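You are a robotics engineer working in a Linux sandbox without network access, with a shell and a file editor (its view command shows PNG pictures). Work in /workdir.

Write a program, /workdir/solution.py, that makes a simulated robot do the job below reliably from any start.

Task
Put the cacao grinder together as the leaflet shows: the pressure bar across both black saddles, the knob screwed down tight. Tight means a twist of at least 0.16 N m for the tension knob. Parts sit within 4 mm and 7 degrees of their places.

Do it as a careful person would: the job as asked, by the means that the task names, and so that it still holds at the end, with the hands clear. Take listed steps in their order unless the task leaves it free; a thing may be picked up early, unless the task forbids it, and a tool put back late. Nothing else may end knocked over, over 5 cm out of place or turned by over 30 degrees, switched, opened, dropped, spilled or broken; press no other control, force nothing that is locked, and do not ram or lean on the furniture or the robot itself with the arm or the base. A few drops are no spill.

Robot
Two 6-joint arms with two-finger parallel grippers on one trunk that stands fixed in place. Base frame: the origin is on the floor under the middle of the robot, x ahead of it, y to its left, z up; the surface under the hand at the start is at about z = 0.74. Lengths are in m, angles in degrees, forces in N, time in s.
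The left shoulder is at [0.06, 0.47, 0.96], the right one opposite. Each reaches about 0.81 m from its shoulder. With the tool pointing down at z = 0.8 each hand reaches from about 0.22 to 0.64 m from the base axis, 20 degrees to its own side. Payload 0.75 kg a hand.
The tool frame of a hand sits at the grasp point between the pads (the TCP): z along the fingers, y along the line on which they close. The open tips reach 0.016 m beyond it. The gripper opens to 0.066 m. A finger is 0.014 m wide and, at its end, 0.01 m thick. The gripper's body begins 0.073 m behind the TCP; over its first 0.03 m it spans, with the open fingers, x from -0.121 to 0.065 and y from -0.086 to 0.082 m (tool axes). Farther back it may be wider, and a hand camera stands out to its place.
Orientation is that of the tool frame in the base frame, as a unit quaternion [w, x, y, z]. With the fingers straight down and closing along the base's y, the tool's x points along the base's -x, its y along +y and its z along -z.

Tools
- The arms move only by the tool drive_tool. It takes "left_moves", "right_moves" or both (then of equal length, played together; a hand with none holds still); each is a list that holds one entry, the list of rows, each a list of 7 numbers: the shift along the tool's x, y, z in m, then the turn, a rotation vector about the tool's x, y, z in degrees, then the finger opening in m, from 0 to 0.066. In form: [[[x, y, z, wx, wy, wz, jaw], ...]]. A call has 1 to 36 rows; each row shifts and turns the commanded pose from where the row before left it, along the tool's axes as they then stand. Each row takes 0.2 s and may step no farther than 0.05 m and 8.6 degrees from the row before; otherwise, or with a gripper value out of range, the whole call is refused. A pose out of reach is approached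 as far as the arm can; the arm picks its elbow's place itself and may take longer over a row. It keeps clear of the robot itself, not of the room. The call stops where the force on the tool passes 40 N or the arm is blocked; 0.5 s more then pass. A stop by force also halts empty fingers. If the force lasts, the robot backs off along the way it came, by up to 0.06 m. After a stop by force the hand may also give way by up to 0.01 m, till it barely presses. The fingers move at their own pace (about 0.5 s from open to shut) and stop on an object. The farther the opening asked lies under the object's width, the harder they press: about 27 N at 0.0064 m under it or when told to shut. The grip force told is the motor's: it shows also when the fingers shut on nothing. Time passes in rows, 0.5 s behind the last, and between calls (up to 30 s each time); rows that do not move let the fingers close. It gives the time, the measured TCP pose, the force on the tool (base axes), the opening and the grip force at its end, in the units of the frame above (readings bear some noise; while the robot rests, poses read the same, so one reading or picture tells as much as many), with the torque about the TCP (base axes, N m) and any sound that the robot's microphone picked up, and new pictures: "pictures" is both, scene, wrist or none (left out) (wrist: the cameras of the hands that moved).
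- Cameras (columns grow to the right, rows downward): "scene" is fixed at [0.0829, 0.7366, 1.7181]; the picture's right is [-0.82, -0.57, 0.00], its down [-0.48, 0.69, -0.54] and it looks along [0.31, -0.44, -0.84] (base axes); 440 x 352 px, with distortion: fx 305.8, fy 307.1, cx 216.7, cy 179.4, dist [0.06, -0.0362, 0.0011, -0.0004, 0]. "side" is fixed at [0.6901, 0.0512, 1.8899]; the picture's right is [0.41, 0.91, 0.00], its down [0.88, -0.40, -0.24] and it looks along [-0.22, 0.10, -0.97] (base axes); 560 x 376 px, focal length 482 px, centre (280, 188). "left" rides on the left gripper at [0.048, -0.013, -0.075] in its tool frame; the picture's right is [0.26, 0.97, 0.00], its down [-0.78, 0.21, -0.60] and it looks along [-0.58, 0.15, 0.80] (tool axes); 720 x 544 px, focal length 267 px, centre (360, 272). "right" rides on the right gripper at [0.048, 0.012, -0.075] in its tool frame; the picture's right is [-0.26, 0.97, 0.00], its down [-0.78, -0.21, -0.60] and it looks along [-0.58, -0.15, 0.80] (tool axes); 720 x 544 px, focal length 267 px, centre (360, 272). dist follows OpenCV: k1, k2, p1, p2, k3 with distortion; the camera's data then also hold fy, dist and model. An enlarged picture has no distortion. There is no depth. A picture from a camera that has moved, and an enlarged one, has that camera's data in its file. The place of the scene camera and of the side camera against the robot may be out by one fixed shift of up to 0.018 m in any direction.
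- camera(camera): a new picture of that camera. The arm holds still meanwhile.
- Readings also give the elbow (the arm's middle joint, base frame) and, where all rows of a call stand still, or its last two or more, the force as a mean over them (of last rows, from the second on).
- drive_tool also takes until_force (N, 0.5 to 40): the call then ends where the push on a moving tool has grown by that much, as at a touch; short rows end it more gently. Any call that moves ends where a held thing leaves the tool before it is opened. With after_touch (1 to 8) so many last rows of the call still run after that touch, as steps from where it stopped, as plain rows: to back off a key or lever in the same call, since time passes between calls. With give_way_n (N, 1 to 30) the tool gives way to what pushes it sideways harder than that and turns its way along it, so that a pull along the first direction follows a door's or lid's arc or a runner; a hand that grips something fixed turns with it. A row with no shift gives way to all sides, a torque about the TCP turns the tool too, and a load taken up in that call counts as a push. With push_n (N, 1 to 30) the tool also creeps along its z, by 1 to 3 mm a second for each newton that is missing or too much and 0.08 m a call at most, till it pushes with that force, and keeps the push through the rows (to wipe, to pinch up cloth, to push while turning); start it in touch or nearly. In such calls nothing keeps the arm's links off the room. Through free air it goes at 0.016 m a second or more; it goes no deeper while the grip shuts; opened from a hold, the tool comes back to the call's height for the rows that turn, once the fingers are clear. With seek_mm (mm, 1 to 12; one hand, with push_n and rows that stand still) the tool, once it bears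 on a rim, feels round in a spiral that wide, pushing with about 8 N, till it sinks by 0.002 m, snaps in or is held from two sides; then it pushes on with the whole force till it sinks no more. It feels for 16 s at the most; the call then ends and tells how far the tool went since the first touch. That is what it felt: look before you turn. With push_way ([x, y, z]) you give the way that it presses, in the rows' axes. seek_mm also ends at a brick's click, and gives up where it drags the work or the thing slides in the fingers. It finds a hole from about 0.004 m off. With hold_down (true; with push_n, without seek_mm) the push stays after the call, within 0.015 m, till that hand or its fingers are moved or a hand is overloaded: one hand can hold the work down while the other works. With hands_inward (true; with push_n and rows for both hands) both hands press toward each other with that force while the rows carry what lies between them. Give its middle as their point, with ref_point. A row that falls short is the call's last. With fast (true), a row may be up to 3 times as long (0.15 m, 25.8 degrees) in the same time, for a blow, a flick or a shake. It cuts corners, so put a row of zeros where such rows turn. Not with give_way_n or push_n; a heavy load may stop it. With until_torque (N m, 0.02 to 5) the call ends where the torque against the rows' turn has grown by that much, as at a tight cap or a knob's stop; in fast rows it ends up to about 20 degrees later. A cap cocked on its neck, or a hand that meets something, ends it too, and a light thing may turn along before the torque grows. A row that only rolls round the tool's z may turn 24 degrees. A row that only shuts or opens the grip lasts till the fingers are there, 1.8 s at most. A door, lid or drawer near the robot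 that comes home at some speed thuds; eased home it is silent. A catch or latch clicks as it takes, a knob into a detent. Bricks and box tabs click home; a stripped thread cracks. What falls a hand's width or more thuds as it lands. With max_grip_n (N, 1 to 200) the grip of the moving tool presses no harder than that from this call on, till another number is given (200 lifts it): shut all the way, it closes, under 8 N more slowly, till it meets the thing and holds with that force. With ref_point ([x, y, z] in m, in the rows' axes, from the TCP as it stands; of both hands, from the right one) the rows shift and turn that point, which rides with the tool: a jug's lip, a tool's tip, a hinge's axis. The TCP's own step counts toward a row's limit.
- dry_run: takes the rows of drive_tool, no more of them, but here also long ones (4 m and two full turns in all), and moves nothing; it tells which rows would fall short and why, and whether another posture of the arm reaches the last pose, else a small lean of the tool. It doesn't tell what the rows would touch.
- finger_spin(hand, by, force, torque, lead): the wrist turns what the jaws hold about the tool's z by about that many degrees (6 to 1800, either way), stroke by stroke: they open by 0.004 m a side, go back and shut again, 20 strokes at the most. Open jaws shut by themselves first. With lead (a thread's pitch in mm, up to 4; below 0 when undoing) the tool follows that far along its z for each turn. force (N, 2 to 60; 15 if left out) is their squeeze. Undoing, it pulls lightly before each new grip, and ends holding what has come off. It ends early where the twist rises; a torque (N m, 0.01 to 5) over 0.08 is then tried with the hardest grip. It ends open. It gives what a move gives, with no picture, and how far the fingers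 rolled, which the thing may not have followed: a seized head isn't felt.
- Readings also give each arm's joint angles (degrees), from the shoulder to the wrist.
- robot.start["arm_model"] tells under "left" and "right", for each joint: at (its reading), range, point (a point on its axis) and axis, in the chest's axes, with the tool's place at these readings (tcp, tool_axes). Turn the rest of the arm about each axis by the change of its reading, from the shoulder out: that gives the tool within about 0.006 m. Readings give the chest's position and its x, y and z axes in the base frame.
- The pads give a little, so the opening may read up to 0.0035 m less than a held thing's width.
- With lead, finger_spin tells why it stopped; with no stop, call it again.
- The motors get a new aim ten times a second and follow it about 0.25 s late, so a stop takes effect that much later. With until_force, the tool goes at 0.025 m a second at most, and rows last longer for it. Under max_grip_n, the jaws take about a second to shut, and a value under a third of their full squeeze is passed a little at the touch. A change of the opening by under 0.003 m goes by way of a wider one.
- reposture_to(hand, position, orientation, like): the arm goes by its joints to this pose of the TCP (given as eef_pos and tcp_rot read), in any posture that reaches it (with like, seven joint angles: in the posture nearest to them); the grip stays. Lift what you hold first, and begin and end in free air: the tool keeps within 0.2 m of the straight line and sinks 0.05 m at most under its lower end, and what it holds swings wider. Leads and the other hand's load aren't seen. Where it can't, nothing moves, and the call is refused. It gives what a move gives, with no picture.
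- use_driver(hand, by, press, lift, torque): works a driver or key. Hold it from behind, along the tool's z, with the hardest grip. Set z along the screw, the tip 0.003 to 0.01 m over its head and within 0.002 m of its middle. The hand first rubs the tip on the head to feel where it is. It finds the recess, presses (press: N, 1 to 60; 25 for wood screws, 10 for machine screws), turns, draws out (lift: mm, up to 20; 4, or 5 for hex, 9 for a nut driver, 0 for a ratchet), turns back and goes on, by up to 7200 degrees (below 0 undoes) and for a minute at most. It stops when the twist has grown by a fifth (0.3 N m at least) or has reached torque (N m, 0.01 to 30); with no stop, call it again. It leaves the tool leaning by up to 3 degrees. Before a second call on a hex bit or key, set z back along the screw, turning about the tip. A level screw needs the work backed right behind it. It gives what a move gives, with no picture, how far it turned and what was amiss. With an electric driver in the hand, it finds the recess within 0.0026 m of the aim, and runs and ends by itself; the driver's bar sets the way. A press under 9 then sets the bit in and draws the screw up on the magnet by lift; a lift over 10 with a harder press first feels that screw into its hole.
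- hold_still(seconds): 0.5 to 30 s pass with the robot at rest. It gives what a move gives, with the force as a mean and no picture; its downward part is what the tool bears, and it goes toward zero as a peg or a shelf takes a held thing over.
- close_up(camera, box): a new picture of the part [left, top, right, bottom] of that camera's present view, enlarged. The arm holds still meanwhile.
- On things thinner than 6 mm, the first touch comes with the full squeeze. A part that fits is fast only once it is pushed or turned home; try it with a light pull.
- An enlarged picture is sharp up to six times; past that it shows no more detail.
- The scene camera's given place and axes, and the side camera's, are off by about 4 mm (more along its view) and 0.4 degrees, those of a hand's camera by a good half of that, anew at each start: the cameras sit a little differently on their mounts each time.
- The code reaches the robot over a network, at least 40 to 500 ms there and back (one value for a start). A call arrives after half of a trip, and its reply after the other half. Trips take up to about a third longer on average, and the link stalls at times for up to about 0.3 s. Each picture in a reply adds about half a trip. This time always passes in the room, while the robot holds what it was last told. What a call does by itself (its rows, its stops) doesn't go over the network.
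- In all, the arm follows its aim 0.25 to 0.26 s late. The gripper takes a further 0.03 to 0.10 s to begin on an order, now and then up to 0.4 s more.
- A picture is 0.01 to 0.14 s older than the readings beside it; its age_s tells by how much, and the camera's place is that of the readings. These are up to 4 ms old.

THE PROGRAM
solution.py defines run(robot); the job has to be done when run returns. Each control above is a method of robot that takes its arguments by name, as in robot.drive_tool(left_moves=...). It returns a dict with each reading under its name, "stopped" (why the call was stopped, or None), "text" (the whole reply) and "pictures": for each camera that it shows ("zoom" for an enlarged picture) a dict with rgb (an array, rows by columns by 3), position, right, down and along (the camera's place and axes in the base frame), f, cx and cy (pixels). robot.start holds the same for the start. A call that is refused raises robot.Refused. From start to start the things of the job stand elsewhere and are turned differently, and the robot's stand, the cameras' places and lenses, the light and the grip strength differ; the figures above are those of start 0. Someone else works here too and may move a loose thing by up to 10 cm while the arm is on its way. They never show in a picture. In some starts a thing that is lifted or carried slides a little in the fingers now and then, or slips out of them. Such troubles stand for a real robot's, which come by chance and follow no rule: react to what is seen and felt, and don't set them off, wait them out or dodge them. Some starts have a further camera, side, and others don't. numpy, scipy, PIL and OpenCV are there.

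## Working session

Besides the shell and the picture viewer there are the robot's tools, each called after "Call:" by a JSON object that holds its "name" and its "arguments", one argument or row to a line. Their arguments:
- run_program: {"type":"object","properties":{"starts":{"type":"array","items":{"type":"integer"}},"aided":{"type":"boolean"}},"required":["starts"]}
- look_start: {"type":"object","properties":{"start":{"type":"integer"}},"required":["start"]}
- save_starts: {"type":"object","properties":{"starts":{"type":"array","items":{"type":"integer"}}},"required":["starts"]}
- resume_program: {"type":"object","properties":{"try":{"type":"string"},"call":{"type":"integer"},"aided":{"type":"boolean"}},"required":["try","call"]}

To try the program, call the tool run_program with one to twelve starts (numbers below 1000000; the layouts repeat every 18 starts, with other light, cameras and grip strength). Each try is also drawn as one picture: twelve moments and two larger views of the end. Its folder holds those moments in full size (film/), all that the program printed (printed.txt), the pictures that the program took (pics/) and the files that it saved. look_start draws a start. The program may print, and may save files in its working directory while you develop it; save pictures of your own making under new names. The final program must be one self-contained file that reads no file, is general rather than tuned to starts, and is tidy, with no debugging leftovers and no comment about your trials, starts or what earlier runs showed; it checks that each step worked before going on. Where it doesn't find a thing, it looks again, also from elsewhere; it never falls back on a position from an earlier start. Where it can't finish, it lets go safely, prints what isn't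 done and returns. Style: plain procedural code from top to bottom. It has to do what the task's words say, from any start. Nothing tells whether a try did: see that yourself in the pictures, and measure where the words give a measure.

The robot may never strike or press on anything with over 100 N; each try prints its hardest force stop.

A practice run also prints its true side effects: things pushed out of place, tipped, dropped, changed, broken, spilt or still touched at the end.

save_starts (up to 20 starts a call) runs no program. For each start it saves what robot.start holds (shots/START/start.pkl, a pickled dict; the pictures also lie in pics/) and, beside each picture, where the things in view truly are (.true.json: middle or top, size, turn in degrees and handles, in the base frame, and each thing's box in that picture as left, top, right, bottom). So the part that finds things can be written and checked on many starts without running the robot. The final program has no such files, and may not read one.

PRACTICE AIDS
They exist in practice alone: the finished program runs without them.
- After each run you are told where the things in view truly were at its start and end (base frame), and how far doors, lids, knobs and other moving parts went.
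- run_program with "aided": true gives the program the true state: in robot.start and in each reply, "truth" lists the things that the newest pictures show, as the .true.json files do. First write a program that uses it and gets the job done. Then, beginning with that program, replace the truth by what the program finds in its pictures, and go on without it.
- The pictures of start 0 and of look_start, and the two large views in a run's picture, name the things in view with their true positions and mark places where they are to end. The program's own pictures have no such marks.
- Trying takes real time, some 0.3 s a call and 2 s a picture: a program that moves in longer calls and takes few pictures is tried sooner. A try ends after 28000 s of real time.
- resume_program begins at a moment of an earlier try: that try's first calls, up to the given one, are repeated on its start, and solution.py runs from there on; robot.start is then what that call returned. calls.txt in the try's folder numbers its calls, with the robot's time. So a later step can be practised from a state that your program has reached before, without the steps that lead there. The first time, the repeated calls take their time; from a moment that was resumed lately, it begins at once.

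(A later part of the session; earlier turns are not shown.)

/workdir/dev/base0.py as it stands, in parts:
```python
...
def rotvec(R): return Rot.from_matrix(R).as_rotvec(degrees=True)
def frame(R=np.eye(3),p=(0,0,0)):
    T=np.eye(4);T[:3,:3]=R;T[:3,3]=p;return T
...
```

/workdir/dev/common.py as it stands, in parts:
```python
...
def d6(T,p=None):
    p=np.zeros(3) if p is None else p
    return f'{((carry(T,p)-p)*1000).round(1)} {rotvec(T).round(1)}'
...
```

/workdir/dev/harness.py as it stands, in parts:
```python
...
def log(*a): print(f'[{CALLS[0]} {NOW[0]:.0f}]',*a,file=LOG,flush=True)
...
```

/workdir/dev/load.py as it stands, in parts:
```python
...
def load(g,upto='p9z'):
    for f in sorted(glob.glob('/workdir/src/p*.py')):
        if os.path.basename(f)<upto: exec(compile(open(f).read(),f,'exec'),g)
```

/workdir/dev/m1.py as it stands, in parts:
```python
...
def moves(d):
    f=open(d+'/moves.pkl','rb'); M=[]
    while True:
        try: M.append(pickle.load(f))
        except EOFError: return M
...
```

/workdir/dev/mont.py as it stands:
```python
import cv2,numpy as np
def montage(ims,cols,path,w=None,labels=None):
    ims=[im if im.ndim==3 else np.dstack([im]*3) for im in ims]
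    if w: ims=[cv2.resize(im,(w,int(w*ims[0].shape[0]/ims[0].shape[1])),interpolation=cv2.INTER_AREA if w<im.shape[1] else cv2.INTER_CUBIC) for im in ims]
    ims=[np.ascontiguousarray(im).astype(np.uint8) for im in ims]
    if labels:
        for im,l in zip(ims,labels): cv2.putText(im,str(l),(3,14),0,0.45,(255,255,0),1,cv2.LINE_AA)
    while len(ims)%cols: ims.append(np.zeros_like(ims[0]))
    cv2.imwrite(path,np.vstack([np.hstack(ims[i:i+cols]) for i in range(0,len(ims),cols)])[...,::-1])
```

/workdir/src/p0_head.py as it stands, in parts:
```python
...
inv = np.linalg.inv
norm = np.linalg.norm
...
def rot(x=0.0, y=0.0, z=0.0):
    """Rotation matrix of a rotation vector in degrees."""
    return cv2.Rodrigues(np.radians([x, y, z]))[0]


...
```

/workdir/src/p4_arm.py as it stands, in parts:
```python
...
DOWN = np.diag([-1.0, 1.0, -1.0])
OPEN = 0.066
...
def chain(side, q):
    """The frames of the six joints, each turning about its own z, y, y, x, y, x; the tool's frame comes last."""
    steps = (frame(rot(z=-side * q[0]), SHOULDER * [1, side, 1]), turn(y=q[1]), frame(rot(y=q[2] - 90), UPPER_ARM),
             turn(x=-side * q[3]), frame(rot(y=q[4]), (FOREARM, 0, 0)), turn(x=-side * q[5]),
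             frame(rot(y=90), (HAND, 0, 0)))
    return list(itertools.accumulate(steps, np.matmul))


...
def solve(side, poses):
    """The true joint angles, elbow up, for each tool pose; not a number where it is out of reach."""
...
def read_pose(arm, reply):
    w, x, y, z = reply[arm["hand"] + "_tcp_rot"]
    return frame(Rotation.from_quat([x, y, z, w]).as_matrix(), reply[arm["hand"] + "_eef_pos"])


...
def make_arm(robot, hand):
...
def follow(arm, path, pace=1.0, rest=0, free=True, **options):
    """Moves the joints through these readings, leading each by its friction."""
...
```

```bash
cd /workdir && awk '{n=substr($1,2)+0} n>=450 && n<=490' runs/040_start32/log.txt | cut -c1-260 | head -40; echo ......; awk '{n=substr($1,2)+0} n>=550 && n<=700' runs/040_start32/log.txt | grep -v "vert z" | cut -c1-200 | head -70
```

```text
[450 745]   crept [1.4 1.6 0.3]
[450 745]   refit saddle [ 0.9  0.5 -1.8] [-0.6  3.2  0.4] 0.76
[450 745]  is_seated True
[450 745] DONE saddle  seated [499, 221, 889, 3, 91.0]
[450 745] CHECKPOINT 450 {'step': 7}
[450 745] CHECKPOINT 450 {'step': 7}
[450 745] DRAG PLAN scraper [653. -65. 759.] ('right', -40, array([-4.,  5.,  8.]), [[-28.0, 28.0], [-63.0, 48.0]])
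[452 753]   travel left True [ 1.   0.1 -1.7] [ 0.1  0.1 -0. ] q [  0. -22. 105.  -0.  97.   0.]
[454 758]   order moved [ -3.5  -2.9 -13.3]
[454 758]   travel right True [-0.5  0.5 -6.6] [-0.3  0.3  0.4] q [ 42.  62.  40. -25.  46.  16.]
[455 758]   crept [-0.1 -0.7 -0.6]
[455 758]   lying scraper [-0.1 -0.9 -0.4] [-0. -0. -0.] vs flat [-0.  -0.  -0.4] [ 0. -0.  0.] 0.85
[456 760]    vert z 793.4 [1.6 1.2 4.5] F [-5.3, -4.6, 3.5] w 0.0 lag [-0.1 -0.6  0.  -0.1 -0.9  0.1]
[458 762]   settle [1.6 1.2 4.5] -> [ 0.8 -0.4  2.4] [-0.2  0.1 -0.2] 2
[459 764]    vert z 778.9 [-0.3  1.   0.1] F [-9.9, -8.5, 3.5] w 0.0 lag [-0.1 -0.5 -0.7 -0.6 -0.4  0.5]
[465 771]   settle [-0.3  1.   1.6] -> [1.5 1.7 3.5] [1.1 0.1 0.3] 6
[466 772]    vert z 793.4 [ 0.3 -1.7 -4.1] F [7.4, 6.6, -6.2] w 0.0 lag [ 0.1 -3.6  0.2 -0.5 -0.2  0.6]
[468 774]   settle [ 0.3 -1.7 -4.1] -> [ 3.7  1.  10.9] [ 0.4  0.1 -0.4] 2
[469 777]    vert z 778.9 [-0.1  0.1 -1.2] F [-16.9, -15.2, 5.3] w 0.0 lag [-0.  -0.5 -0.9 -0.4 -0.2  0.3]
[469 777]   settle [-0.1  0.1  0.3] -> [-0.1  0.1  0.3] [0.2 0.  0.2] 0
[471 783]   dragged True [ 53.8 -23.   -1.3] [ 1.8 -2.6  0. ] [1.0, -0.5, 8.6] t: 782.6 | left_eef_pos: [0.3002, 0.4695, 1.0998] | left_tcp_rot: [0.001, 0.001, 1.0, 0.001] | left_wrist_force: [2.2, 0.0, 0.4] | left_mean force: [1.38, 0.13, -0.06] | left_torque
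[473 786]    vert z 832.4 [ 1.1 -0.3 -0.4] F [-3.1, -4.0, -6.2] w 0.0 lag [-0.  -3.8  0.2 -0.4 -0.5  0. ]
[474 787]   jaw 66.0 66.2 0.1
[475 787]   lying scraper [ 5.1 -9.  -0.2] [ 0. -0. -1.] vs flat [-0.   0.  -0.2] [-0.  0. -0.] 0.81
[475 787] DRAGGED True [649. -50. 759.] [649, -43, 759, 85, 52.0]
[475 787] CHECKPOINT 475 {'step': 7}
[475 787] DRAG PLAN scraper [649. -50. 759.] ('right', -40, array([-10.,   5.,  11.]), [[-28.0, 28.0], [-63.0, 48.0]])
[477 795]   travel right True [ 2.3 -0.9 -0.9] [ 0.1 -0.3 -0.4] q [ 41.  59.  46. -19.  38.   4.]
[478 795]   lying scraper [-0.2  0.2 -0.2] [0.  0.  0.1] vs flat [ 0.  -0.  -0.2] [0. 0. 0.] 0.84
[479 798]    vert z 793.8 [ 0.9 -0.8  1.4] F [-12.6, -11.2, 3.0] w 0.1 lag [-0.  -0.4 -0.7  0.2 -0.3 -0.2]
[479 798]   settle [ 0.9 -0.8  1.4] -> [ 0.9 -0.8  1.4] [ 0.2 -0.3 -0.1] 0
[480 799]    vert z 779.3 [ 0.5 -0.8  2.2] F [-2.6, -1.9, 4.4] w 0.1 lag [-0.   0.  -1.2  0.4  0.1 -0.4]
[484 803]   settle [ 0.5 -0.8  3.7] -> [ 0.1  0.1 -0.3] [ 0.4 -0.3  0.1] 4
[486 812]   dragged True [ 37.8 -13.3  -1.1] [ 2.3 -3.9 -2. ] [19.6, 2.9, 7.7] t: 812.2 | left_eef_pos: [0.3004, 0.4697, 1.1004] | left_tcp_rot: [0.002, 0.001, 1.0, 0.001] | left_wrist_force: [0.6, -0.7, 0.5] | left_mean force: [0.49, 0.03, -0.15] | left_torqu
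[487 813]   order moved [ 0.3 -1.   0.1]
[488 815]    vert z 832.1 [0.9 1.4 6.9] F [12.0, 13.1, -5.3] w 0.1 lag [-0.1 -2.7 -1.2  0.   0.6 -0.4]
[489 817]   jaw 66.0 66.1 0.0
[490 817] DRAGGED False [625. -15. 759.] [652, -37, 759, 85, 52.0]
......
[550 933]   crept [0.3 0.7 0.5]
[550 933]   lying scraper [ 4.  -1.1 -0.5] [-0.   0.1  0. ] vs flat [ 0.  -0.  -0.4] [ 0. -0.  0.] 0.74
[550 933] DONE scraper   [496, 4, 774, 87, -179.0]
[550 933] PLAN scraper left 3.3 final tilt -42 45 w 14 from [497.  -1. 774.] to [438. 267. 882.] cpu 234
[552 941]   order moved [-1.1 -0.4 -1.7]
[552 941]   travel right True [ 2.2 -0.6 -1. ] [-0.1  0.7 -0. ] q [ -0. -21. 104.  -0.  98.  -0.]
[554 948]   order moved [-0.2  0.6 -2.8]
[554 948]   travel left True [-0.8  1.6 -1.1] [-0.1  0.3  0.1] q [ 59.  49.  65. -46.  55.  84.]
[556 948]   crept [-0.3  0.2 -1.8]
[556 948]   lying scraper [2.9 0.3 0. ] [-0.   0.   0.1] vs flat [2.  0.2 0. ] [ 0. -0. -0.] 0.68
[557 950]   settle [ 0.1 -1.1  1.1] -> [ 0.1 -1.1  1.1] [ 0.  0. -0.] 0
[564 958]   settle [ 0.7 -0.8  2.3] -> [-0.6  0.3  0.6] [0.1 1.2 0.2] 6
[566 962]   jaw 0  [(13.7, 8.6), (12.8, 33.1)]
[567 965]  pick None
[569 972]   order moved [ 0.2  0.4 -1.9]
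[569 972]   travel left True [1.4 0.1 0.2] [-0.3 -0.   0.3] q [  41.   -6.  121.  -49.   41. -106.]
[571 972]   crept [-0.3  2.8 -0.5]
[571 972]   refit scraper [-1.2 -0.4  1. ] [0.9 1.2 0.1] 0.49
[571 972]   refit scraper [-1.2 -0.4  1. ] [0.9 1.2 0.1] 0.48
[571 972]   refit scraper [-0.3 -0.3 -0.8] [ 0.9  1.  -0.2] 0.6
[571 972]   refit scraper [ 0.2 -0.3  0.2] [ 1.   0.1 -0.8] 0.43
[571 972]   refit scraper [ 0.3 -0.3 -1.3] [ 0.4  1.4 -0.6] 0.55
[571 972]   refit scraper [ 1.4 -0.1  2.2] [ 0.4 -2.5 -1.6] 0.39
[571 972]   refit scraper [-0.7 -0.1  0.4] [ 0.1  3.3 -0.1] 0.43
[571 972]   refit scraper [-0.4 -0.4  0.9] [ 0.7 -0.6 -0.6] 0.33
[571 972]   hold change (tool axes) [-0.4  0.7  0.7] [ 0.4 11.   0.9] True
[572 972]   carrier cradle [-0.2 -0.2 -1. ] [ 0.2 -0.2  0.1] True
[572 972]  over None
[574 979]   settle [-0.3 -0.1  1.3] -> [-0.3 -0.1  1.3] [ 0.  -0.   0.1] 0
[577 983]   lower [ 3.3 -0.6 51.6 -0.3 -0.8  0. ] F [0.4, -1.8, 11.1]
[579 1000]   felt [ 8.2 -2.2 51.   0.3 -2.3 -0.6] w 12.8
[579 1000]  NOT HOME 8.5
[581 1003]   travel left True [ 1.5 -0.9  1.7] [-0.1 -0.2 -0.1] q [  37.   -4.  113.  -29.   47. -126.]
[583 1003]   crept [-0.4  2.9 -0.2]
[583 1003]   refit scraper [ 0.3 -0.2 -1.1] [0.8 0.5 1.2] 0.6
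[583 1003]   refit scraper [-0.4 -0.2 -1. ] [ 0.   1.8 -0.4] 0.58
[583 1003]   refit scraper [ 0.1 -0.4  1.2] [-0.8 -0.9  0.7] 0.58
[583 1003]   refit scraper [-0.3 -0.   1.6] [ 0.5 -1.3  0.5] 0.62
[583 1003]   refit scraper [ 0.1 -0.3  0.1] [-1.   2.3  0.4] 0.53
[583 1003]   refit scraper [ 1.1 -0.1  0.6] [ 0.2 -1.3 -0.4] 0.33
[583 1003]   refit scraper [-0.4 -0.1  1. ] [-1.1  0.9 -0. ] 0.32
[583 1003]   refit scraper [ 2.6 -0.1  1.9] [-0.6 -2.1 -0.9] 0.33
[583 1003]   hold change (tool axes) [-0.2  0.5  1.2] [ 1.4 -0.4 -0.6] True
[584 1003]   carrier cradle [ 0.2  0.3 -0.2] [ 0.2 -0.2 -0.5] True
[584 1003]  over None
[587 1010]   settle [ 0.4 -0.9 -0.7] -> [ 0.6 -0.4 -0.8] [ 0.2  0.  -0.2] 1
[590 1014]   lower [ 2.5 -1.8 50.5 -0.2 -1.  -0.6] F [0.8, -2.8, 14.9]
[591 1030] STOPPED drive_tool stopped in row 2 (left hand): it sank and bears again, or is held from two sides; the commanded pose is now the measured one
[592 1031]   felt [ 9.9 -0.6 40.5 -0.6 -2.6 -0.4] w 12.8
[599 1040]   lower [ 0.7 -0.5 -0.2 -0.1 -0.1 -0. ] F [12.1, -5.3, 7.1]
[599 1040]  home 0.8
[600 1041]   jaw 22.6 23.0 0.4
[602 1046]   jaw 66.0 65.6 0.0
[604 1046]   crept [0.  2.9 0. ]
[604 1046]   refit scraper [1.  4.3 0.4] [ 0.4 -1.2 -2.7] 0.79
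[604 1046]  is_seated False
[604 1046] DONE scraper   [435, 274, 881, 0, -2.0]
[604 1046] PLAN scraper left 1.6 final tilt 7 7 w 42 from [439. 272. 880.] to [438. 267. 880.] cpu 243
[607 1057]   travel left True [-1.3  0.3  3. ] [ 0.   0.  -0.3] q [ 23.  10.  87.   8.  81. 108.]
[609 1057]   crept [1.6 1.5 0. ]
[609 1057]   lying scraper [ 1.  -0.8 -0.2] [-1.6 -1.  -0.4] vs flat [0. 0. 0.] [-0. -0. -0.] 0.76
[611 1061]   settle [-0.7 -2.1  1.1] -> [-0.8  0.2 -0.1] [ 0.1  0.2 -0.4] 1
[616 1067]   settle [-0.8 -0.2  2.7] -> [-0.8 -0.3 -0. ] [-0.3  0.6 -0. ] 4
[618 1070]   jaw 0  [(41.6, 7.4), (41.2, 31.6)]
[619 1074]  pick None
[621 1076]   order moved [ 0.1 -0.1 -4.1]
[621 1076]   travel left True [-2.6 -0.2 -1.5] [ 0.2  0.1 -0.1] q [ 23.  11.  87.   8.  80. 111.]
[623 1076]   crept [1.9 1.8 0. ]
[623 1076]   refit scraper [-0.  -2.4  0.7] [-0.5 -0.5  0.6] 0.55
[623 1076]   refit scraper [-0.  -2.4  0.7] [-0.6 -0.5  0.6] 0.55
```

```bash
cd /workdir && awk '{n=substr($1,2)+0} n>=623 && n<=662' runs/040_start32/log.txt | grep -v "refit\|order moved" | cut -c1-170 | head -60; ls runs/040_start32/ov | awk -F_ '$1>=571 && $1<=640' | tr '\n' ' '; cat dev/pic.py
```

```text
[623 1076]   crept [1.9 1.8 0. ]
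[623 1076]   hold change (tool axes) [-2.5 -0.1  2. ] [ -0.1 -23.   -0.4] True
[624 1076]   carrier cradle [0.1 0.6 0.3] [-0.2  0.4 -2.8] True
[624 1076]  over None
[625 1084]    vert z 997.6 [ 1.  -1.5 -0.1] F [0.8, 0.5, 4.8] w 41.2 lag [-0.  -0.2  0.   0.2 -0.1 -0.2]
[626 1086]    vert z 992.6 [ 0.1  0.7 -1.2] F [3.2, -0.7, 3.4] w 41.2 lag [ 0.1 -0.1 -0.3  0.2  0.1  0.1]
[628 1088]   settle [ 0.3  0.7 -1.2] -> [-0.3 -0.1 -1. ] [-0.1 -0.  -0.2] 2
[629 1090]    vert z 982.6 [ 0.8 -1.8  1.7] F [2.1, 0.4, 4.6] w 41.2 lag [-0.2 -0.3  0.5  0.4 -0.4 -0.2]
[630 1092]    vert z 975.3 [-0.1  0.2  0.1] F [2.0, 0.0, 3.7] w 41.2 lag [ 0.1 -0.  -0.1  0.3  0.  -0.2]
[631 1093]    vert z 966.4 [-0.3 -0.3  1.1] F [1.4, -0.5, 4.2] w 41.2 lag [ 0.  -0.   0.1  0.2 -0.3 -0.3]
[632 1094]    vert z 958.5 [-0.2 -0.1  0.8] F [2.4, -0.9, 4.9] w 41.2 lag [ 0.1 -0.   0.2  0.2 -0.4 -0.2]
[633 1095]    vert z 950.3 [ 0.5 -0.  -0.1] F [3.1, 0.4, 4.3] w 41.2 lag [ 0.  -0.2  0.3  0.3 -0.4 -0.1]
[634 1096]    vert z 941.1 [-0.7  0.5 -0.9] F [2.9, -1.0, 4.6] w 41.2 lag [ 0.1 -0.1  0.1  0.4 -0.3  0.2]
[635 1097]    vert z 931.2 [ 0.2 -1.6  2.6] F [1.9, -1.7, 5.8] w 41.2 lag [ 0.1 -0.1  0.5 -0.1 -0.8 -0. ]
[636 1098]    vert z 925.6 [-0.4 -3.5  2.9] F [3.0, -3.6, 6.5] w 41.2 lag [-0.2  0.1  0.3 -0.5 -0.6  0.3]
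[636 1098]   lower [ 0.  -4.2  2.9 -0.6 -0.3 -0.2] F [3.0, -3.6, 6.5]
[638 1098]   crept [ 1.5  1.5 -0.5]
[638 1098]   carrier cradle [-0.1 -0.6 -0.1] [ 0.1  0.1 -0.4] True
[638 1098]  home 3.0
[639 1100]   jaw 51.0 51.0 0.0
[640 1103]    vert z 1007.8 [-0.7 -0.3  0.2] F [-0.1, -0.8, -6.9] w 51.0 lag [ 0.  -2.  -0.8  0.   0.   0.1]
[641 1104]   jaw 66.0 65.9 0.1
[643 1104]   crept [1.4 1.4 0.2]
[645 1108]   travel left True [ 1.2 -0.3  5.6] [ 0.3 -0.9 -0.4] q [ -4.  10. 112.  50.  71.  61.]
[647 1108]   crept [ 1.4  1.7 -0.4]
[648 1108]   look_at [439. 271. 881.] 55 2
[650 1115]   travel left True [ 0.6 -0.7  0.7] [-0.2 -0.2 -0.2] q [ 29.   3. 104.  -7.  61.  32.]
[652 1115]   look_at [439. 271. 881.] 55 2
[652 1115]  is_seated None
[654 1118]   travel left True [-1.2 -0.7  3.9] [-0.1 -0.5 -0. ] q [26.  9. 92.  1. 80. 25.]
[656 1118]   look_at [439. 271. 754.] 120 2
[658 1125]   travel left True [-0.2 -0.8 -2.7] [0.2 0.4 0.1] q [-15.  14. 111.  46.  77.  54.]
[660 1125]   crept [ 1.4  1.9 -0.3]
[661 1125]   look_at [439. 271. 754.] 120 2
[661 1125] FOUND [] missing ['scraper']
[661 1125] DONE scraper   [437, 269, 845, 85, -2.0]
[661 1125] CHECKPOINT 661 {'step': 7}
[661 1125] DRAG PLAN scraper [652. -43. 759.] ('right', 40, array([-1.,  5.,  2.]), [[-35.0, 20.0], [-69.0, 40.0]])
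571_55_hold_scraper.jpg 572_56_carrier.jpg 572_57_carrier.jpg 583_58_hold_scraper.jpg 584_59_carrier.jpg 584_60_carrier.jpg 604_61_seated_scraper.jpg 609_62_lying_scraper.jpg 623_63_hold_scraper.jpg 624_64_carrier.jpg 624_65_carrier.jpg 638_66_carrier.jpg """pic.py RUN call call ... : montage of the pictures taken at these calls (oNNN: overlays)"""
import sys,cv2,glob,os,numpy as np
run=sys.argv[1]; ims=[]
zooms=sorted(glob.glob(f'/workdir/runs/{run}/pics/*_zoom.png'),key=lambda f:int(os.path.basename(f).split('_')[0]))
calls=[int(l.split()[0]) for l in open(f'/workdir/runs/{run}/calls.txt') if 'close_up' in l]
for c in sys.argv[2:]:
    fs=glob.glob(f'/workdir/runs/{run}/ov/{int(c[1:]):03d}_*') if c[0]=='o' else [zooms[calls.index(int(c))]]
    for f in sorted(fs):
        im=cv2.imread(f); im=cv2.resize(im,(480,363),interpolation=cv2.INTER_AREA); cv2.putText(im,c+' '+os.path.basename(f)[:-4],(4,16),0,.55,(0,255,255),2); ims.append(im)
n=min(len(ims),3); ims+=[ims[0]*0]*(-len(ims)%n)
cv2.imwrite('/tmp/a.png',np.vstack([np.hstack(ims[i:i+n]) for i in range(0,len(ims),n)]))
```

```bash
cd /workdir && python dev/pic.py 040_start32 o571 o583 o604 o623 o624; awk '{n=substr($1,2)+0} n==623' runs/040_start32/log.txt | cut -c1-120
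```

```text
[623 1076]   crept [1.9 1.8 0. ]
[623 1076]   refit scraper [-0.  -2.4  0.7] [-0.5 -0.5  0.6] 0.55
[623 1076]   refit scraper [-0.  -2.4  0.7] [-0.6 -0.5  0.6] 0.55
[623 1076]   refit scraper [ 0.1 -0.9 -0.5] [ 2.8 -1.   0.2] 0.43
[623 1076]   refit scraper [-0.   2.9 -4.2] [2.  0.  0.6] 0.62
[623 1076]   refit scraper [-0.1  2.   0.1] [-7.7  0.5  0.6] 0.44
[623 1076]   refit scraper [ 0.   1.7 -2.5] [-1.   0.1  0.4] 0.69
[623 1076]   hold change (tool axes) [-2.5 -0.1  2. ] [ -0.1 -23.   -0.4] True
```

View /tmp/a.png

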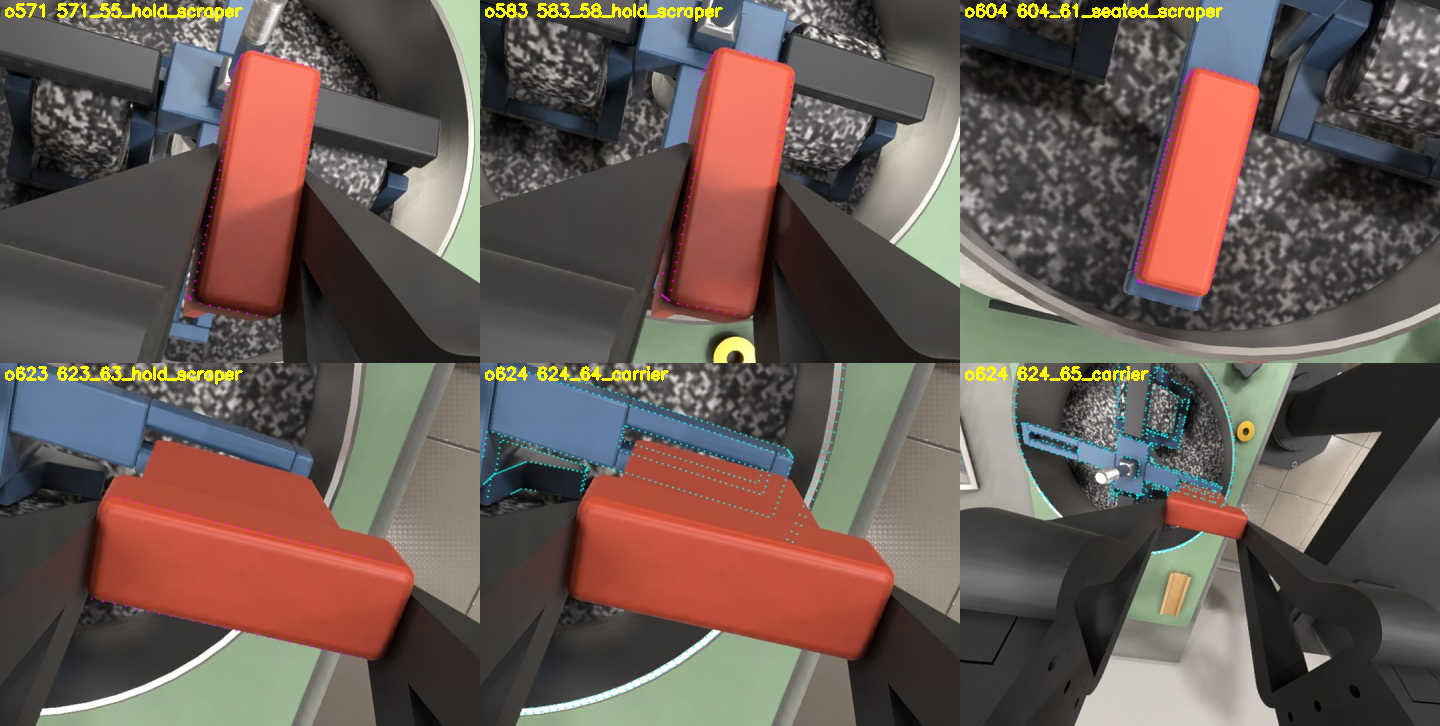

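Call:
{"name": "save_starts", "arguments": {
  "starts": [32,50,36]
}}

```text
shots/32: start.pkl, pics/000_scene.true.json, pics/000_right.true.json, pics/000_left.true.json, pics/000_side.true.json
shots/50: start.pkl, pics/000_scene.true.json, pics/000_right.true.json, pics/000_left.true.json, pics/000_side.true.json
shots/36: start.pkl, pics/000_scene.true.json, pics/000_right.true.json, pics/000_left.true.json, pics/000_side.true.json
```

```bash
cd /workdir/dev && cat > t18.py <<'EOF'
from common import *
import re
class R: pass
for s in (32,50,36,14):
    r=R(); r.start=pickle.load(open(f'/workdir/shots/{s}/start.pkl','rb'))
    for h in('left','right'):
        a=make_arm(r,h); q=np.delete(np.array(r.start[h+'_joint angles'],float),2); T=read_pose(a,r.start)
        print(s,h,'chain vs read',d6(chain(a['side'],q)[-1]@inv(T),T[:3,3]),'eye',(a['eye'][:3,3]*1000).round(1),rotvec(a['eye']).round(2), r.start['chest position'])
for f in sorted(glob.glob('/workdir/runs/0[34]*/log.txt'))[-15:]:
    C=np.array([np.array(m.split(),float) for m in re.findall(r'crept \[([^\]]*)\]',open(f).read())]).reshape(-1,3)
    print(f.split('/')[3],len(C),(norm(C,axis=1)>1.5).sum(),np.median(norm(C,axis=1)).round(1))
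EOF
python t18.py
```

```text
32 left chain vs read [-0.  -0.3  0.4] [-0.1  0.   0. ] eye [ 47.9 -11.2 -74.6] [-31.25 -24.    72.47] [0.0, 0.0001, 0.96]
32 right chain vs read [-0.4  0.1 -0.3] [-0.   0.1  0. ] eye [ 47.4  12.9 -74.2] [-25.78 -33.39 100.88] [0.0, 0.0001, 0.96]
50 left chain vs read [-0.  -0.4  0.3] [ 0. -0.  0.] eye [ 46.4 -13.3 -74.6] [-31.27 -24.1   72.4 ] [0.0002, 0.0001, 0.96]
50 right chain vs read [-0.3  0.   0.3] [-0.  -0.   0.1] eye [ 47.5  12.1 -74.4] [-25.73 -33.52 100.79] [0.0002, 0.0001, 0.96]
36 left chain vs read [-0.1  0.2  0.3] [-0.1 -0.   0. ] eye [ 47.6 -10.9 -74.7] [-31.19 -23.94  72.34] [-0.0, -0.0002, 0.9598]
36 right chain vs read [ 0.1  0.1 -0.3] [-0.1  0.   0.1] eye [ 47.5  12.8 -74.6] [-25.7  -33.34 100.77] [-0.0, -0.0002, 0.9598]
14 left chain vs read [-0.6 -0.2  0.2] [ 0.1  0.1 -0.1] eye [ 48.9 -13.5 -74.6] [-31.15 -23.96  72.43] [-0.0, 0.0, 0.96]
14 right chain vs read [ 0.2 -0.5 -0.2] [-0.1  0.1 -0. ] eye [ 48.   12.7 -74.1] [-25.6  -33.41 100.91] [-0.0, 0.0, 0.96]
038_start19 130 75 1.6
038_start25 97 57 1.8
038_start26 81 58 2.0
038_start28 61 37 1.7
038_start29 65 34 1.6
039_start30 53 37 1.8
039_start31 73 46 1.8
039_start33 72 50 2.1
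039_start34 72 53 1.9
039_start43 69 46 1.7
040_start32 55 39 2.2
040_start36 60 53 2.6
040_start37 71 36 1.5
040_start46 72 46 1.9
040_start50 71 34 1.4
```

```bash
cd /workdir/dev && head -c 600 ../runs/040_start32/pics/$(ls ../runs/040_start32/pics | grep json | tail -1); echo; tail -3 ../runs/040_start32/calls.txt | cut -c1-200; grep -n "def make_view" -A14 ../src/p3_fit.py; cat > t19.py <<'EOF'
from common import *
class R: pass
run=sys.argv[1]; s=int(run.split('start')[1]); r=R(); r.start=pickle.load(open(f'/workdir/shots/{s}/start.pkl','rb'))
A={h:make_arm(r,h) for h in('left','right')}
M=[]; f=open(f'/workdir/runs/{run}/moves.pkl','rb')
while 1:
    try: M.append(pickle.load(f))
    except EOFError: break
L=[l.split() for l in open(f'/workdir/runs/{run}/calls.txt')]
Z=sorted(glob.glob(f'/workdir/runs/{run}/pics/*_zoom.json'),key=lambda f:int(os.path.basename(f).split('_')[0]))
calls=[int(l[0]) for l in L if 'close_up' in ' '.join(l)]
for c,z in list(zip(calls,Z))[int(sys.argv[2]):int(sys.argv[3])]:
    m=[m for m in M if m['call']<c][-1]; a=A[m['hand']]; j=json.load(open(z))
    C=frame(np.array([j['right'],j['down'],j['along']]).T,j['position']); T=chain(a['side'],m['q'])[-1]
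    print(c,m['call'],m['hand'],m['q'].round(),'tool axes',d6(inv(T)@C@inv(a['eye'])))
EOF
python t19.py 040_start32 90 135
```

```text
{"position": [0.6128, 0.5084, 0.8636], "right": [-0.7272, -0.678, -0.1066], "down": [-0.2812, 0.1526, 0.9475], "along": [-0.6262, 0.719, -0.3016], "f": 679.0, "cx": 282.4, "cy": 665.1, "age_s": 0.028}
729 1244.0 s close_up
730 1249.1 s drive_tool
731 1250.0 s reposture_to
6:def make_view(picture, pose=None):
7-    if pose is None:
8-        pose = frame(np.stack([picture["right"], picture["down"], picture["along"]], 1), picture["position"])
9-        pose[:3, :3] = Rotation.from_matrix(pose[:3, :3]).as_matrix()
10-    return {"rgb": picture["rgb"], "pose": pose, "f": picture["f"], "blurred": {},
11-            "centre": np.array([picture["cx"], picture["cy"]]) - 0.5}
12-
13-
14-def project(view, points):
15-    local = carry(inv(view["pose"]), points)
16-    return local[..., :2] / np.maximum(local[..., 2:], 1e-3) * view["f"] + view["centre"]
17-
18-
19-def pixel_rays(view, pixels):
20-    flat = (np.asarray(pixels, float) - view["centre"]) / view["f"]
239 235 left [  34.    3.  109.  -40.   39. -119.] tool axes [-1.1 -3.4  0.9] [0.3 0.1 0.1]
260 258 left [  34.    3.  109.  -40.   40. -120.] tool axes [-0.3 -3.2 -0.5] [ 0.2 -0.   0.1]
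261 258 left [  34.    3.  109.  -40.   40. -120.] tool axes [-0.3 -3.2 -0.5] [ 0.2 -0.   0.1]
264 262 left [  5.   5. 129. -11.  44.  30.] tool axes [-0.1 -0.1  1. ] [-0.1  0.1 -0. ]
272 270 left [ 31.  35.  62.  -5.  89. 120.] tool axes [-1.2 -1.5  2.5] [-0.1 -0.1  0.1]
273 270 left [ 31.  35.  62.  -5.  89. 120.] tool axes [-1.2 -1.5  2.6] [-0.1 -0.1  0.1]
274 270 left [ 31.  35.  62.  -5.  89. 120.] tool axes [-1.2 -1.5  2.7] [-0.2 -0.2  0.1]
291 289 left [ 30.  35.  63.  -4.  87. 119.] tool axes [-1.8 -1.5 -2.4] [0.1 0.  0.3]
292 289 left [ 30.  35.  63.  -4.  87. 119.] tool axes [-1.9 -1.5 -2.6] [0.1 0.1 0.3]
295 293 left [-17.  19. 107.  -9.  59.  74.] tool axes [-1.5 -0.7  1.9] [-0.2  0.1 -0.1]
296 293 left [-17.  19. 107.  -9.  59.  74.] tool axes [-2.1 -0.4  2.2] [-0.2 -0.1 -0.1]
308 306 left [ 15.  23.  82.  10.  75. -80.] tool axes [ 2.7 -2.5  1.5] [0.3 0.1 0. ]
309 306 left [ 15.  23.  82.  10.  75. -80.] tool axes [ 2.8 -2.5  1.8] [0.3 0.1 0. ]
312 310 left [-4. 35. 90.  2. 49. -6.] tool axes [ 1.  -0.2  0.7] [-0.1  0.2  0. ]
319 317 left [-4. 31. 87.  2. 56. -5.] tool axes [-0.6  0.4 -0.4] [-0.1 -0.1  0.1]
322 320 left [-2. 30. 89. -6. 55. -1.] tool axes [-0.1 -0.2  0. ] [ 0.  0. -0.]
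332 330 left [ 15.  23.  82.   9.  75. -79.] tool axes [ 1.4 -1.6  0.7] [0.1 0.1 0.1]
333 330 left [ 15.  23.  82.   9.  75. -79.] tool axes [ 1.4 -1.8  0.7] [0.1 0.1 0.1]
334 330 left [ 15.  23.  82.   9.  75. -79.] tool axes [ 1.5 -1.8  1. ] [0.1 0.1 0.1]
346 344 left [ 14.  22.  84.  11.  74. -79.] tool axes [ 0.9 -1.3 -1.5] [0.  0.1 0. ]
347 344 left [ 14.  22.  84.  11.  74. -79.] tool axes [ 0.9 -1.2 -1.6] [-0.   0.1  0. ]
351 349 left [ 40.  59.  44.  41.  48. 117.] tool axes [-2.7 -1.1 -0.6] [-0.1 -0.1  0. ]
352 349 left [ 40.  59.  44.  41.  48. 117.] tool axes [-2.8 -1.  -0.5] [-0.1 -0.2  0. ]
377 375 left [-3. 21. 91. 47. 76. 70.] tool axes [-1.6 -1.2 -0.9] [ 0.   0.  -0.1]
378 375 left [-3. 21. 91. 47. 76. 70.] tool axes [-1.6 -1.2 -0.8] [ 0.   0.  -0.1]
379 375 left [-3. 21. 91. 47. 76. 70.] tool axes [-1.7 -1.  -0.6] [-0.   0.  -0.1]
392 390 left [-3. 20. 93. 47. 76. 71.] tool axes [ 0.6 -2.7 -3.7] [ 0.1 -0.2  0.1]
393 390 left [-3. 20. 93. 47. 76. 71.] tool axes [ 0.6 -2.8 -3.7] [ 0.1 -0.2  0.1]
398 396 right [ 15.  47.  67.  48.  63. -99.] tool axes [ 0.3 -1.  -0. ] [ 0.2  0.  -0.1]
409 407 right [ 57.  52.  58.  20.  51. -42.] tool axes [ 3.9 -0.2  5.1] [-0.1  0.4  0.1]
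416 414 right [ 57.  49.  55.  19.  56. -40.] tool axes [-1.6 -0.6 -3.5] [ 0.1 -0.1 -0.2]
421 419 left [ 51.  34.  80.   1.  68. 140.] tool axes [-2.2 -1.9  0.8] [ 0.1 -0.1  0. ]
422 419 left [ 51.  34.  80.   1.  68. 140.] tool axes [-2.2 -1.9  0.8] [ 0.  -0.1  0. ]
436 434 left [ 28.  32.  62.   2.  87. 118.] tool axes [-1.6 -1.2  0.4] [ 0.  -0.1  0. ]
437 434 left [ 28.  32.  62.   2.  87. 118.] tool axes [-1.6 -1.2  0.5] [ 0.  -0.1  0. ]
438 434 left [ 28.  32.  62.   2.  87. 118.] tool axes [-1.7 -1.   0.6] [ 0.  -0.1  0. ]
449 447 left [ 29.  32.  60.   0.  91. 118.] tool axes [-0.8 -1.  -2.6] [ 0.1  0.2 -0. ]
450 447 left [ 29.  32.  60.   0.  91. 118.] tool axes [-0.8 -1.  -2.6] [ 0.1  0.2 -0. ]
455 453 right [ 42.  62.  38. -24.  47.  15.] tool axes [12.3  2.7  8. ] [-0.1  1.  -0.6]
475 473 right [ 45.  63.  38. -29.  44.  22.] tool axes [-2.7 -1.3 -2.8] [ 0.2 -0.1 -0.2]
478 476 right [ 41.  59.  45. -19.  38.   4.] tool axes [0.8 0.2 0.1] [0.  0.  0.1]
490 488 right [ 46.  58.  49. -30.  35.  19.] tool axes [ 1.5 -0.6 -0.8] [ 0.2  0.3 -0.1]
493 491 right [32. 36. 63. 20. 55. 85.] tool axes [ 0.6 -0.8  0.4] [0.1 0.1 0.1]
494 491 right [32. 36. 63. 20. 55. 85.] tool axes [ 0.6 -0.9  0.5] [0.1 0.1 0.1]
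499 497 left [  42.   43.   46.   -6.   63. -106.] tool axes [ 0.5 -2.8 -0.4] [0.  0.1 0. ]
```

```bash
cd /workdir && cp solution.py /tmp/sol_040.py && cat src/p0_head.py src/p1_shape.py src/p2_parts.py src/p3_fit.py src/p4_arm.py > solution.py && cat >> solution.py <<'EOF'


def run(robot):
    import pickle
    out = []
    def bare(r):
        return {k: ({c: {a: b for a, b in p.items() if a != "rgb"} for c, p in v.items()} if k == "pictures" else v) for k, v in r.items()}
    out.append(("start", None, bare(robot.start), None))
    for hand in ("left", "right"):
        arm = make_arm(robot, hand)
        s = arm["side"]
        for x, y, heading, slant, spin in [(0.35, 0.4, 0, 0, 0), (0.35, 0.4, 0, 0, 60), (0.35, 0.4, 0, 0, 130), (0.35, 0.4, 0, 0, -60), (0.35, 0.4, 0, 0, -130),
                                           (0.45, 0.2, -30, 30, 0), (0.45, 0.2, -30, 30, 120), (0.45, 0.2, 20, 40, -100), (0.3, 0.1, -70, 20, 0), (0.3, 0.47, 0, 0, 0)]:
            follow(arm, [solve(s, frame(rot(z=heading * s) @ rot(y=-slant) @ DOWN @ rot(z=spin), (x, y * s, 1.08)))], rest=8)
            a = robot.drive_tool(**{hand + "_moves": [[[0.0] * 6 + [OPEN]] * 3]}, pictures="wrist")
            b = robot.close_up(camera=hand, box=[100, 100, 300, 250])
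            out.append((hand, arm["q"], bare(a), bare(b)))
    pickle.dump(out, open("probe.pkl", "wb"))
    print(list(b.keys()), b["text"][:300])
EOF
```

```text
(no output)
```

Call:
{"name": "run_program", "arguments": {
  "starts": [32,36],
  "aided": true
}}

```text
start 32: the program ran to its end; ended at 137 s after 61 calls; force stops 0; side effects: none; picture: runs/042_start32/film.png
truly, at the start (base frame, m): grinder base middle [0.561, 0.264, 0.858], turned -91.0 degrees; grinder drum middle [0.602, 0.58, 0.79], turned 101.0 degrees; thrust ring middle [0.721, 0.3, 0.744], turned 124.0 degrees; runner cradle middle [0.594, 0.048, 0.783], turned -91.0 degrees; stone runner middle [0.412, 0.606, 0.784], turned -91.0 degrees; runner saddle middle [0.522, -0.072, 0.773], turned 99.0 degrees; drum scraper middle [0.647, -0.146, 0.759], turned -81.0 degrees; spring seat middle [0.438, 0.413, 0.758], turned 95.0 degrees; stone runner middle [0.371, 0.465, 0.78], turned -163.0 degrees; runner saddle middle [0.569, -0.181, 0.766], turned 94.0 degrees; drum scraper middle [0.653, -0.059, 0.759], turned 53.0 degrees; spring seat middle [0.374, 0.202, 0.758], turned -122.0 degrees; pressure bar middle [0.394, -0.037, 0.759], turned -66.0 degrees; pressure spring middle [0.567, 0.396, 0.764], turned -69.0 degrees; tension knob middle [0.405, 0.131, 0.766], turned -91.0 degrees; scraper holder middle [0.601, -0.097, 0.774], turned -91.0 degrees
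truly, at the end (base frame, m): grinder base middle [0.561, 0.264, 0.858], turned -91.0 degrees; grinder drum middle [0.602, 0.58, 0.79], turned 101.0 degrees; thrust ring middle [0.721, 0.3, 0.744], turned 124.0 degrees; runner cradle middle [0.594, 0.048, 0.783], turned -91.0 degrees; stone runner middle [0.412, 0.606, 0.784], turned -91.0 degrees; runner saddle middle [0.522, -0.072, 0.773], turned 99.0 degrees; drum scraper middle [0.647, -0.146, 0.759], turned -81.0 degrees; spring seat middle [0.438, 0.413, 0.758], turned 95.0 degrees; stone runner middle [0.371, 0.465, 0.78], turned -163.0 degrees; runner saddle middle [0.569, -0.181, 0.766], turned 94.0 degrees; drum scraper middle [0.653, -0.059, 0.759], turned 53.0 degrees; spring seat middle [0.374, 0.202, 0.758], turned -122.0 degrees; pressure bar middle [0.394, -0.037, 0.759], turned -66.0 degrees; pressure spring middle [0.567, 0.396, 0.764], turned -69.0 degrees; tension knob middle [0.405, 0.131, 0.766], turned -91.0 degrees; runner rest middle [0.412, 0.566, 0.759], turned -91.0 degrees
['stopped', 'text', '3.60 times; it has an f, cx and cy of its own', 'truth', 'pictures'] 3.60 times; it has an f, cx and cy of its own

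start 36: the program ran to its end; ended at 129 s after 61 calls; force stops 0; side effects: none; picture: runs/042_start36/film.png
truly, at the start (base frame, m): grinder base middle [0.525, 0.322, 0.858], turned 86.0 degrees; grinder drum middle [0.568, 0.579, 0.79], turned -157.0 degrees; thrust ring middle [0.293, 0.5, 0.758], turned -142.0 degrees; runner cradle middle [0.544, 0.112, 0.783], turned -90.0 degrees; stone runner middle [0.398, 0.536, 0.78], turned 98.0 degrees; runner saddle middle [0.405, -0.085, 0.766], turned 89.0 degrees; drum scraper middle [0.639, -0.08, 0.758], turned -67.0 degrees; spring seat middle [0.296, 0.56, 0.758], turned 144.0 degrees; stone runner middle [0.385, 0.742, 0.78], turned -11.0 degrees; runner saddle middle [0.511, -0.14, 0.759], turned 49.0 degrees; drum scraper middle [0.472, -0.033, 0.759], turned -125.0 degrees; spring seat middle [0.362, -0.011, 0.758], turned 106.0 degrees; pressure bar middle [0.333, 0.17, 0.759], turned -117.0 degrees; pressure spring middle [0.303, 0.394, 0.764], turned -92.0 degrees; tension knob middle [0.294, 0.349, 0.766], turned -111.0 degrees; scraper holder middle [0.554, -0.033, 0.774], turned -90.0 degrees
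truly, at the end (base frame, m): grinder base middle [0.525, 0.322, 0.858], turned 86.0 degrees; grinder drum middle [0.568, 0.579, 0.79], turned -157.0 degrees; thrust ring middle [0.293, 0.5, 0.758], turned -142.0 degrees; runner cradle middle [0.544, 0.112, 0.783], turned -90.0 degrees; stone runner middle [0.398, 0.536, 0.78], turned 98.0 degrees; runner saddle middle [0.405, -0.085, 0.766], turned 89.0 degrees; drum scraper middle [0.639, -0.08, 0.758], turned -67.0 degrees; spring seat middle [0.296, 0.56, 0.758], turned 144.0 degrees; stone runner middle [0.385, 0.742, 0.78], turned -11.0 degrees; runner saddle middle [0.511, -0.14, 0.759], turned 49.0 degrees; drum scraper middle [0.472, -0.033, 0.759], turned -125.0 degrees; spring seat middle [0.362, -0.011, 0.758], turned 106.0 degrees; pressure bar middle [0.333, 0.17, 0.759], turned -117.0 degrees; pressure spring middle [0.303, 0.394, 0.764], turned -92.0 degrees; tension knob middle [0.294, 0.349, 0.766], turned -111.0 degrees; runner rest middle [0.355, 0.627, 0.759], turned -90.0 degrees
['stopped', 'text', '3.60 times; it has an f, cx and cy of its own', 'truth', 'pictures'] 3.60 times; it has an f, cx and cy of its own
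```

```bash
cd /workdir && cp /tmp/sol_040.py solution.py; cd dev; cat > t20.py <<'EOF'
from common import *
cam=lambda j:frame(np.array([j['right'],j['down'],j['along']]).T,j['position'])
for f in sorted(glob.glob('/workdir/runs/041*/probe.pkl')):
    O=pickle.load(open(f,'rb'))
    for hand in('left','right'):
        a={'hand':hand}; side=1 if hand=='left' else -1; A=[];B=[]
        for h,q,r,z in O:
            if h in(hand,'start'):
                T=read_pose(a,r); C=cam(r['pictures'][hand]); q=np.delete(np.array(r[hand+'_joint angles'],float),2); K=chain(side,q)[-1]
                if hand=='left' and '32' in f: print(h,q.round(),'eye',((inv(T)@C)[:3,3]*1000).round(1),rotvec(inv(T)@C).round(2),'zoom',z and ((cam(z['pictures']['zoom'])-C)[:3,3]*1000).round(1),'chain',((K-T)[:3,3]*1000).round(1))
                A.append(np.hstack([T[:3,:3],np.eye(3)])); B.append((C-T)[:3,3])
        x,*_=np.linalg.lstsq(np.vstack(A),np.hstack(B),rcond=None); print(f[-22:],hand,'eye, world',(x*1000).round(2),'rms',(np.std(np.vstack(A)@x-np.hstack(B))*1000).round(2))
EOF
python t20.py
```

```text
(no output)
```

```bash
cd /workdir; ls -d runs/04*; cd dev; sed -i 's/041\*/042*/' t20.py; python t20.py
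```

```text
runs/040_start32
runs/040_start36
runs/040_start37
runs/040_start46
runs/040_start50
runs/042_start32
runs/042_start36
start [60. 11. 75.  0. 95. 60.] eye [ 47.8 -11.3 -74.7] [-31.24 -23.98  72.46] zoom None chain [-0.  -0.3  0.4]
left [ 13. -12.  99.   1.  93.  13.] eye [ 47.7 -11.2 -74.6] [-31.26 -24.02  72.52] zoom [-0.1  0.  -0.1] chain [ 0.3  0.2 -0.3]
left [ 13. -12.  99.   1.  92. -47.] eye [ 49.  -12.1 -74.4] [-31.29 -23.89  72.45] zoom [ 0.   0.  -0.1] chain [ 0.1 -0.1 -0.1]
left [  14.  -11.   99.    0.   93. -116.] eye [ 48.6 -13.2 -74.8] [-31.02 -23.95  72.47] zoom [0.1 0.  0.1] chain [ 0.2 -0.1 -0. ]
left [ 13. -12.  99.   0.  92.  73.] eye [ 46.3 -11.8 -74.8] [-31.2  -24.05  72.44] zoom [0. 0. 0.] chain [-0.1 -0.1  0.2]
left [ 13. -12.  99.   0.  92. 144.] eye [ 46.6 -13.5 -74.6] [-31.17 -24.06  72.42] zoom [0. 0. 0.] chain [-0.1 -0.  -0.1]
left [36.  3. 88. -4. 59.  7.] eye [ 48.7 -11.2 -75.4] [-31.13 -24.05  72.49] zoom [ 0.1 -0.1  0. ] chain [-0.3  0.1  0. ]
left [  36.    3.   88.   -3.   59. -113.] eye [ 48.3 -13.9 -75.1] [-31.05 -23.99  72.54] zoom [0. 0. 0.] chain [0.  0.2 0. ]
left [ 49.  10.  81. -39.  75. 175.] eye [ 46.4 -13.2 -74.5] [-31.02 -24.04  72.52] zoom [ 0.1 -0.1  0.1] chain [0.2 0.2 0.6]
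left [ 55.   2.  85.   5.  73. -16.] eye [ 48.9 -12.  -75.3] [-31.08 -24.02  72.46] zoom [0. 0. 0.] chain [-0.2 -0.2  0.4]
left [ -1. -22. 109.   1.  93.  -1.] eye [ 47.4 -11.4 -74.6] [-31.25 -23.94  72.42] zoom [0. 0. 0.] chain [ 0.  -0.1 -0.3]
/042_start32/probe.pkl left eye, world [ 47.65 -12.59 -75.12  -0.     1.37  -0.42] rms 0.16
/042_start32/probe.pkl right eye, world [ 47.73  12.51 -74.98   0.27   0.41  -0.64] rms 0.12
/042_start36/probe.pkl left eye, world [ 47.68 -12.63 -75.02   0.09   1.39  -0.41] rms 0.18
/042_start36/probe.pkl right eye, world [ 47.62  12.66 -74.88   0.25   0.21  -0.47] rms 0.13
```

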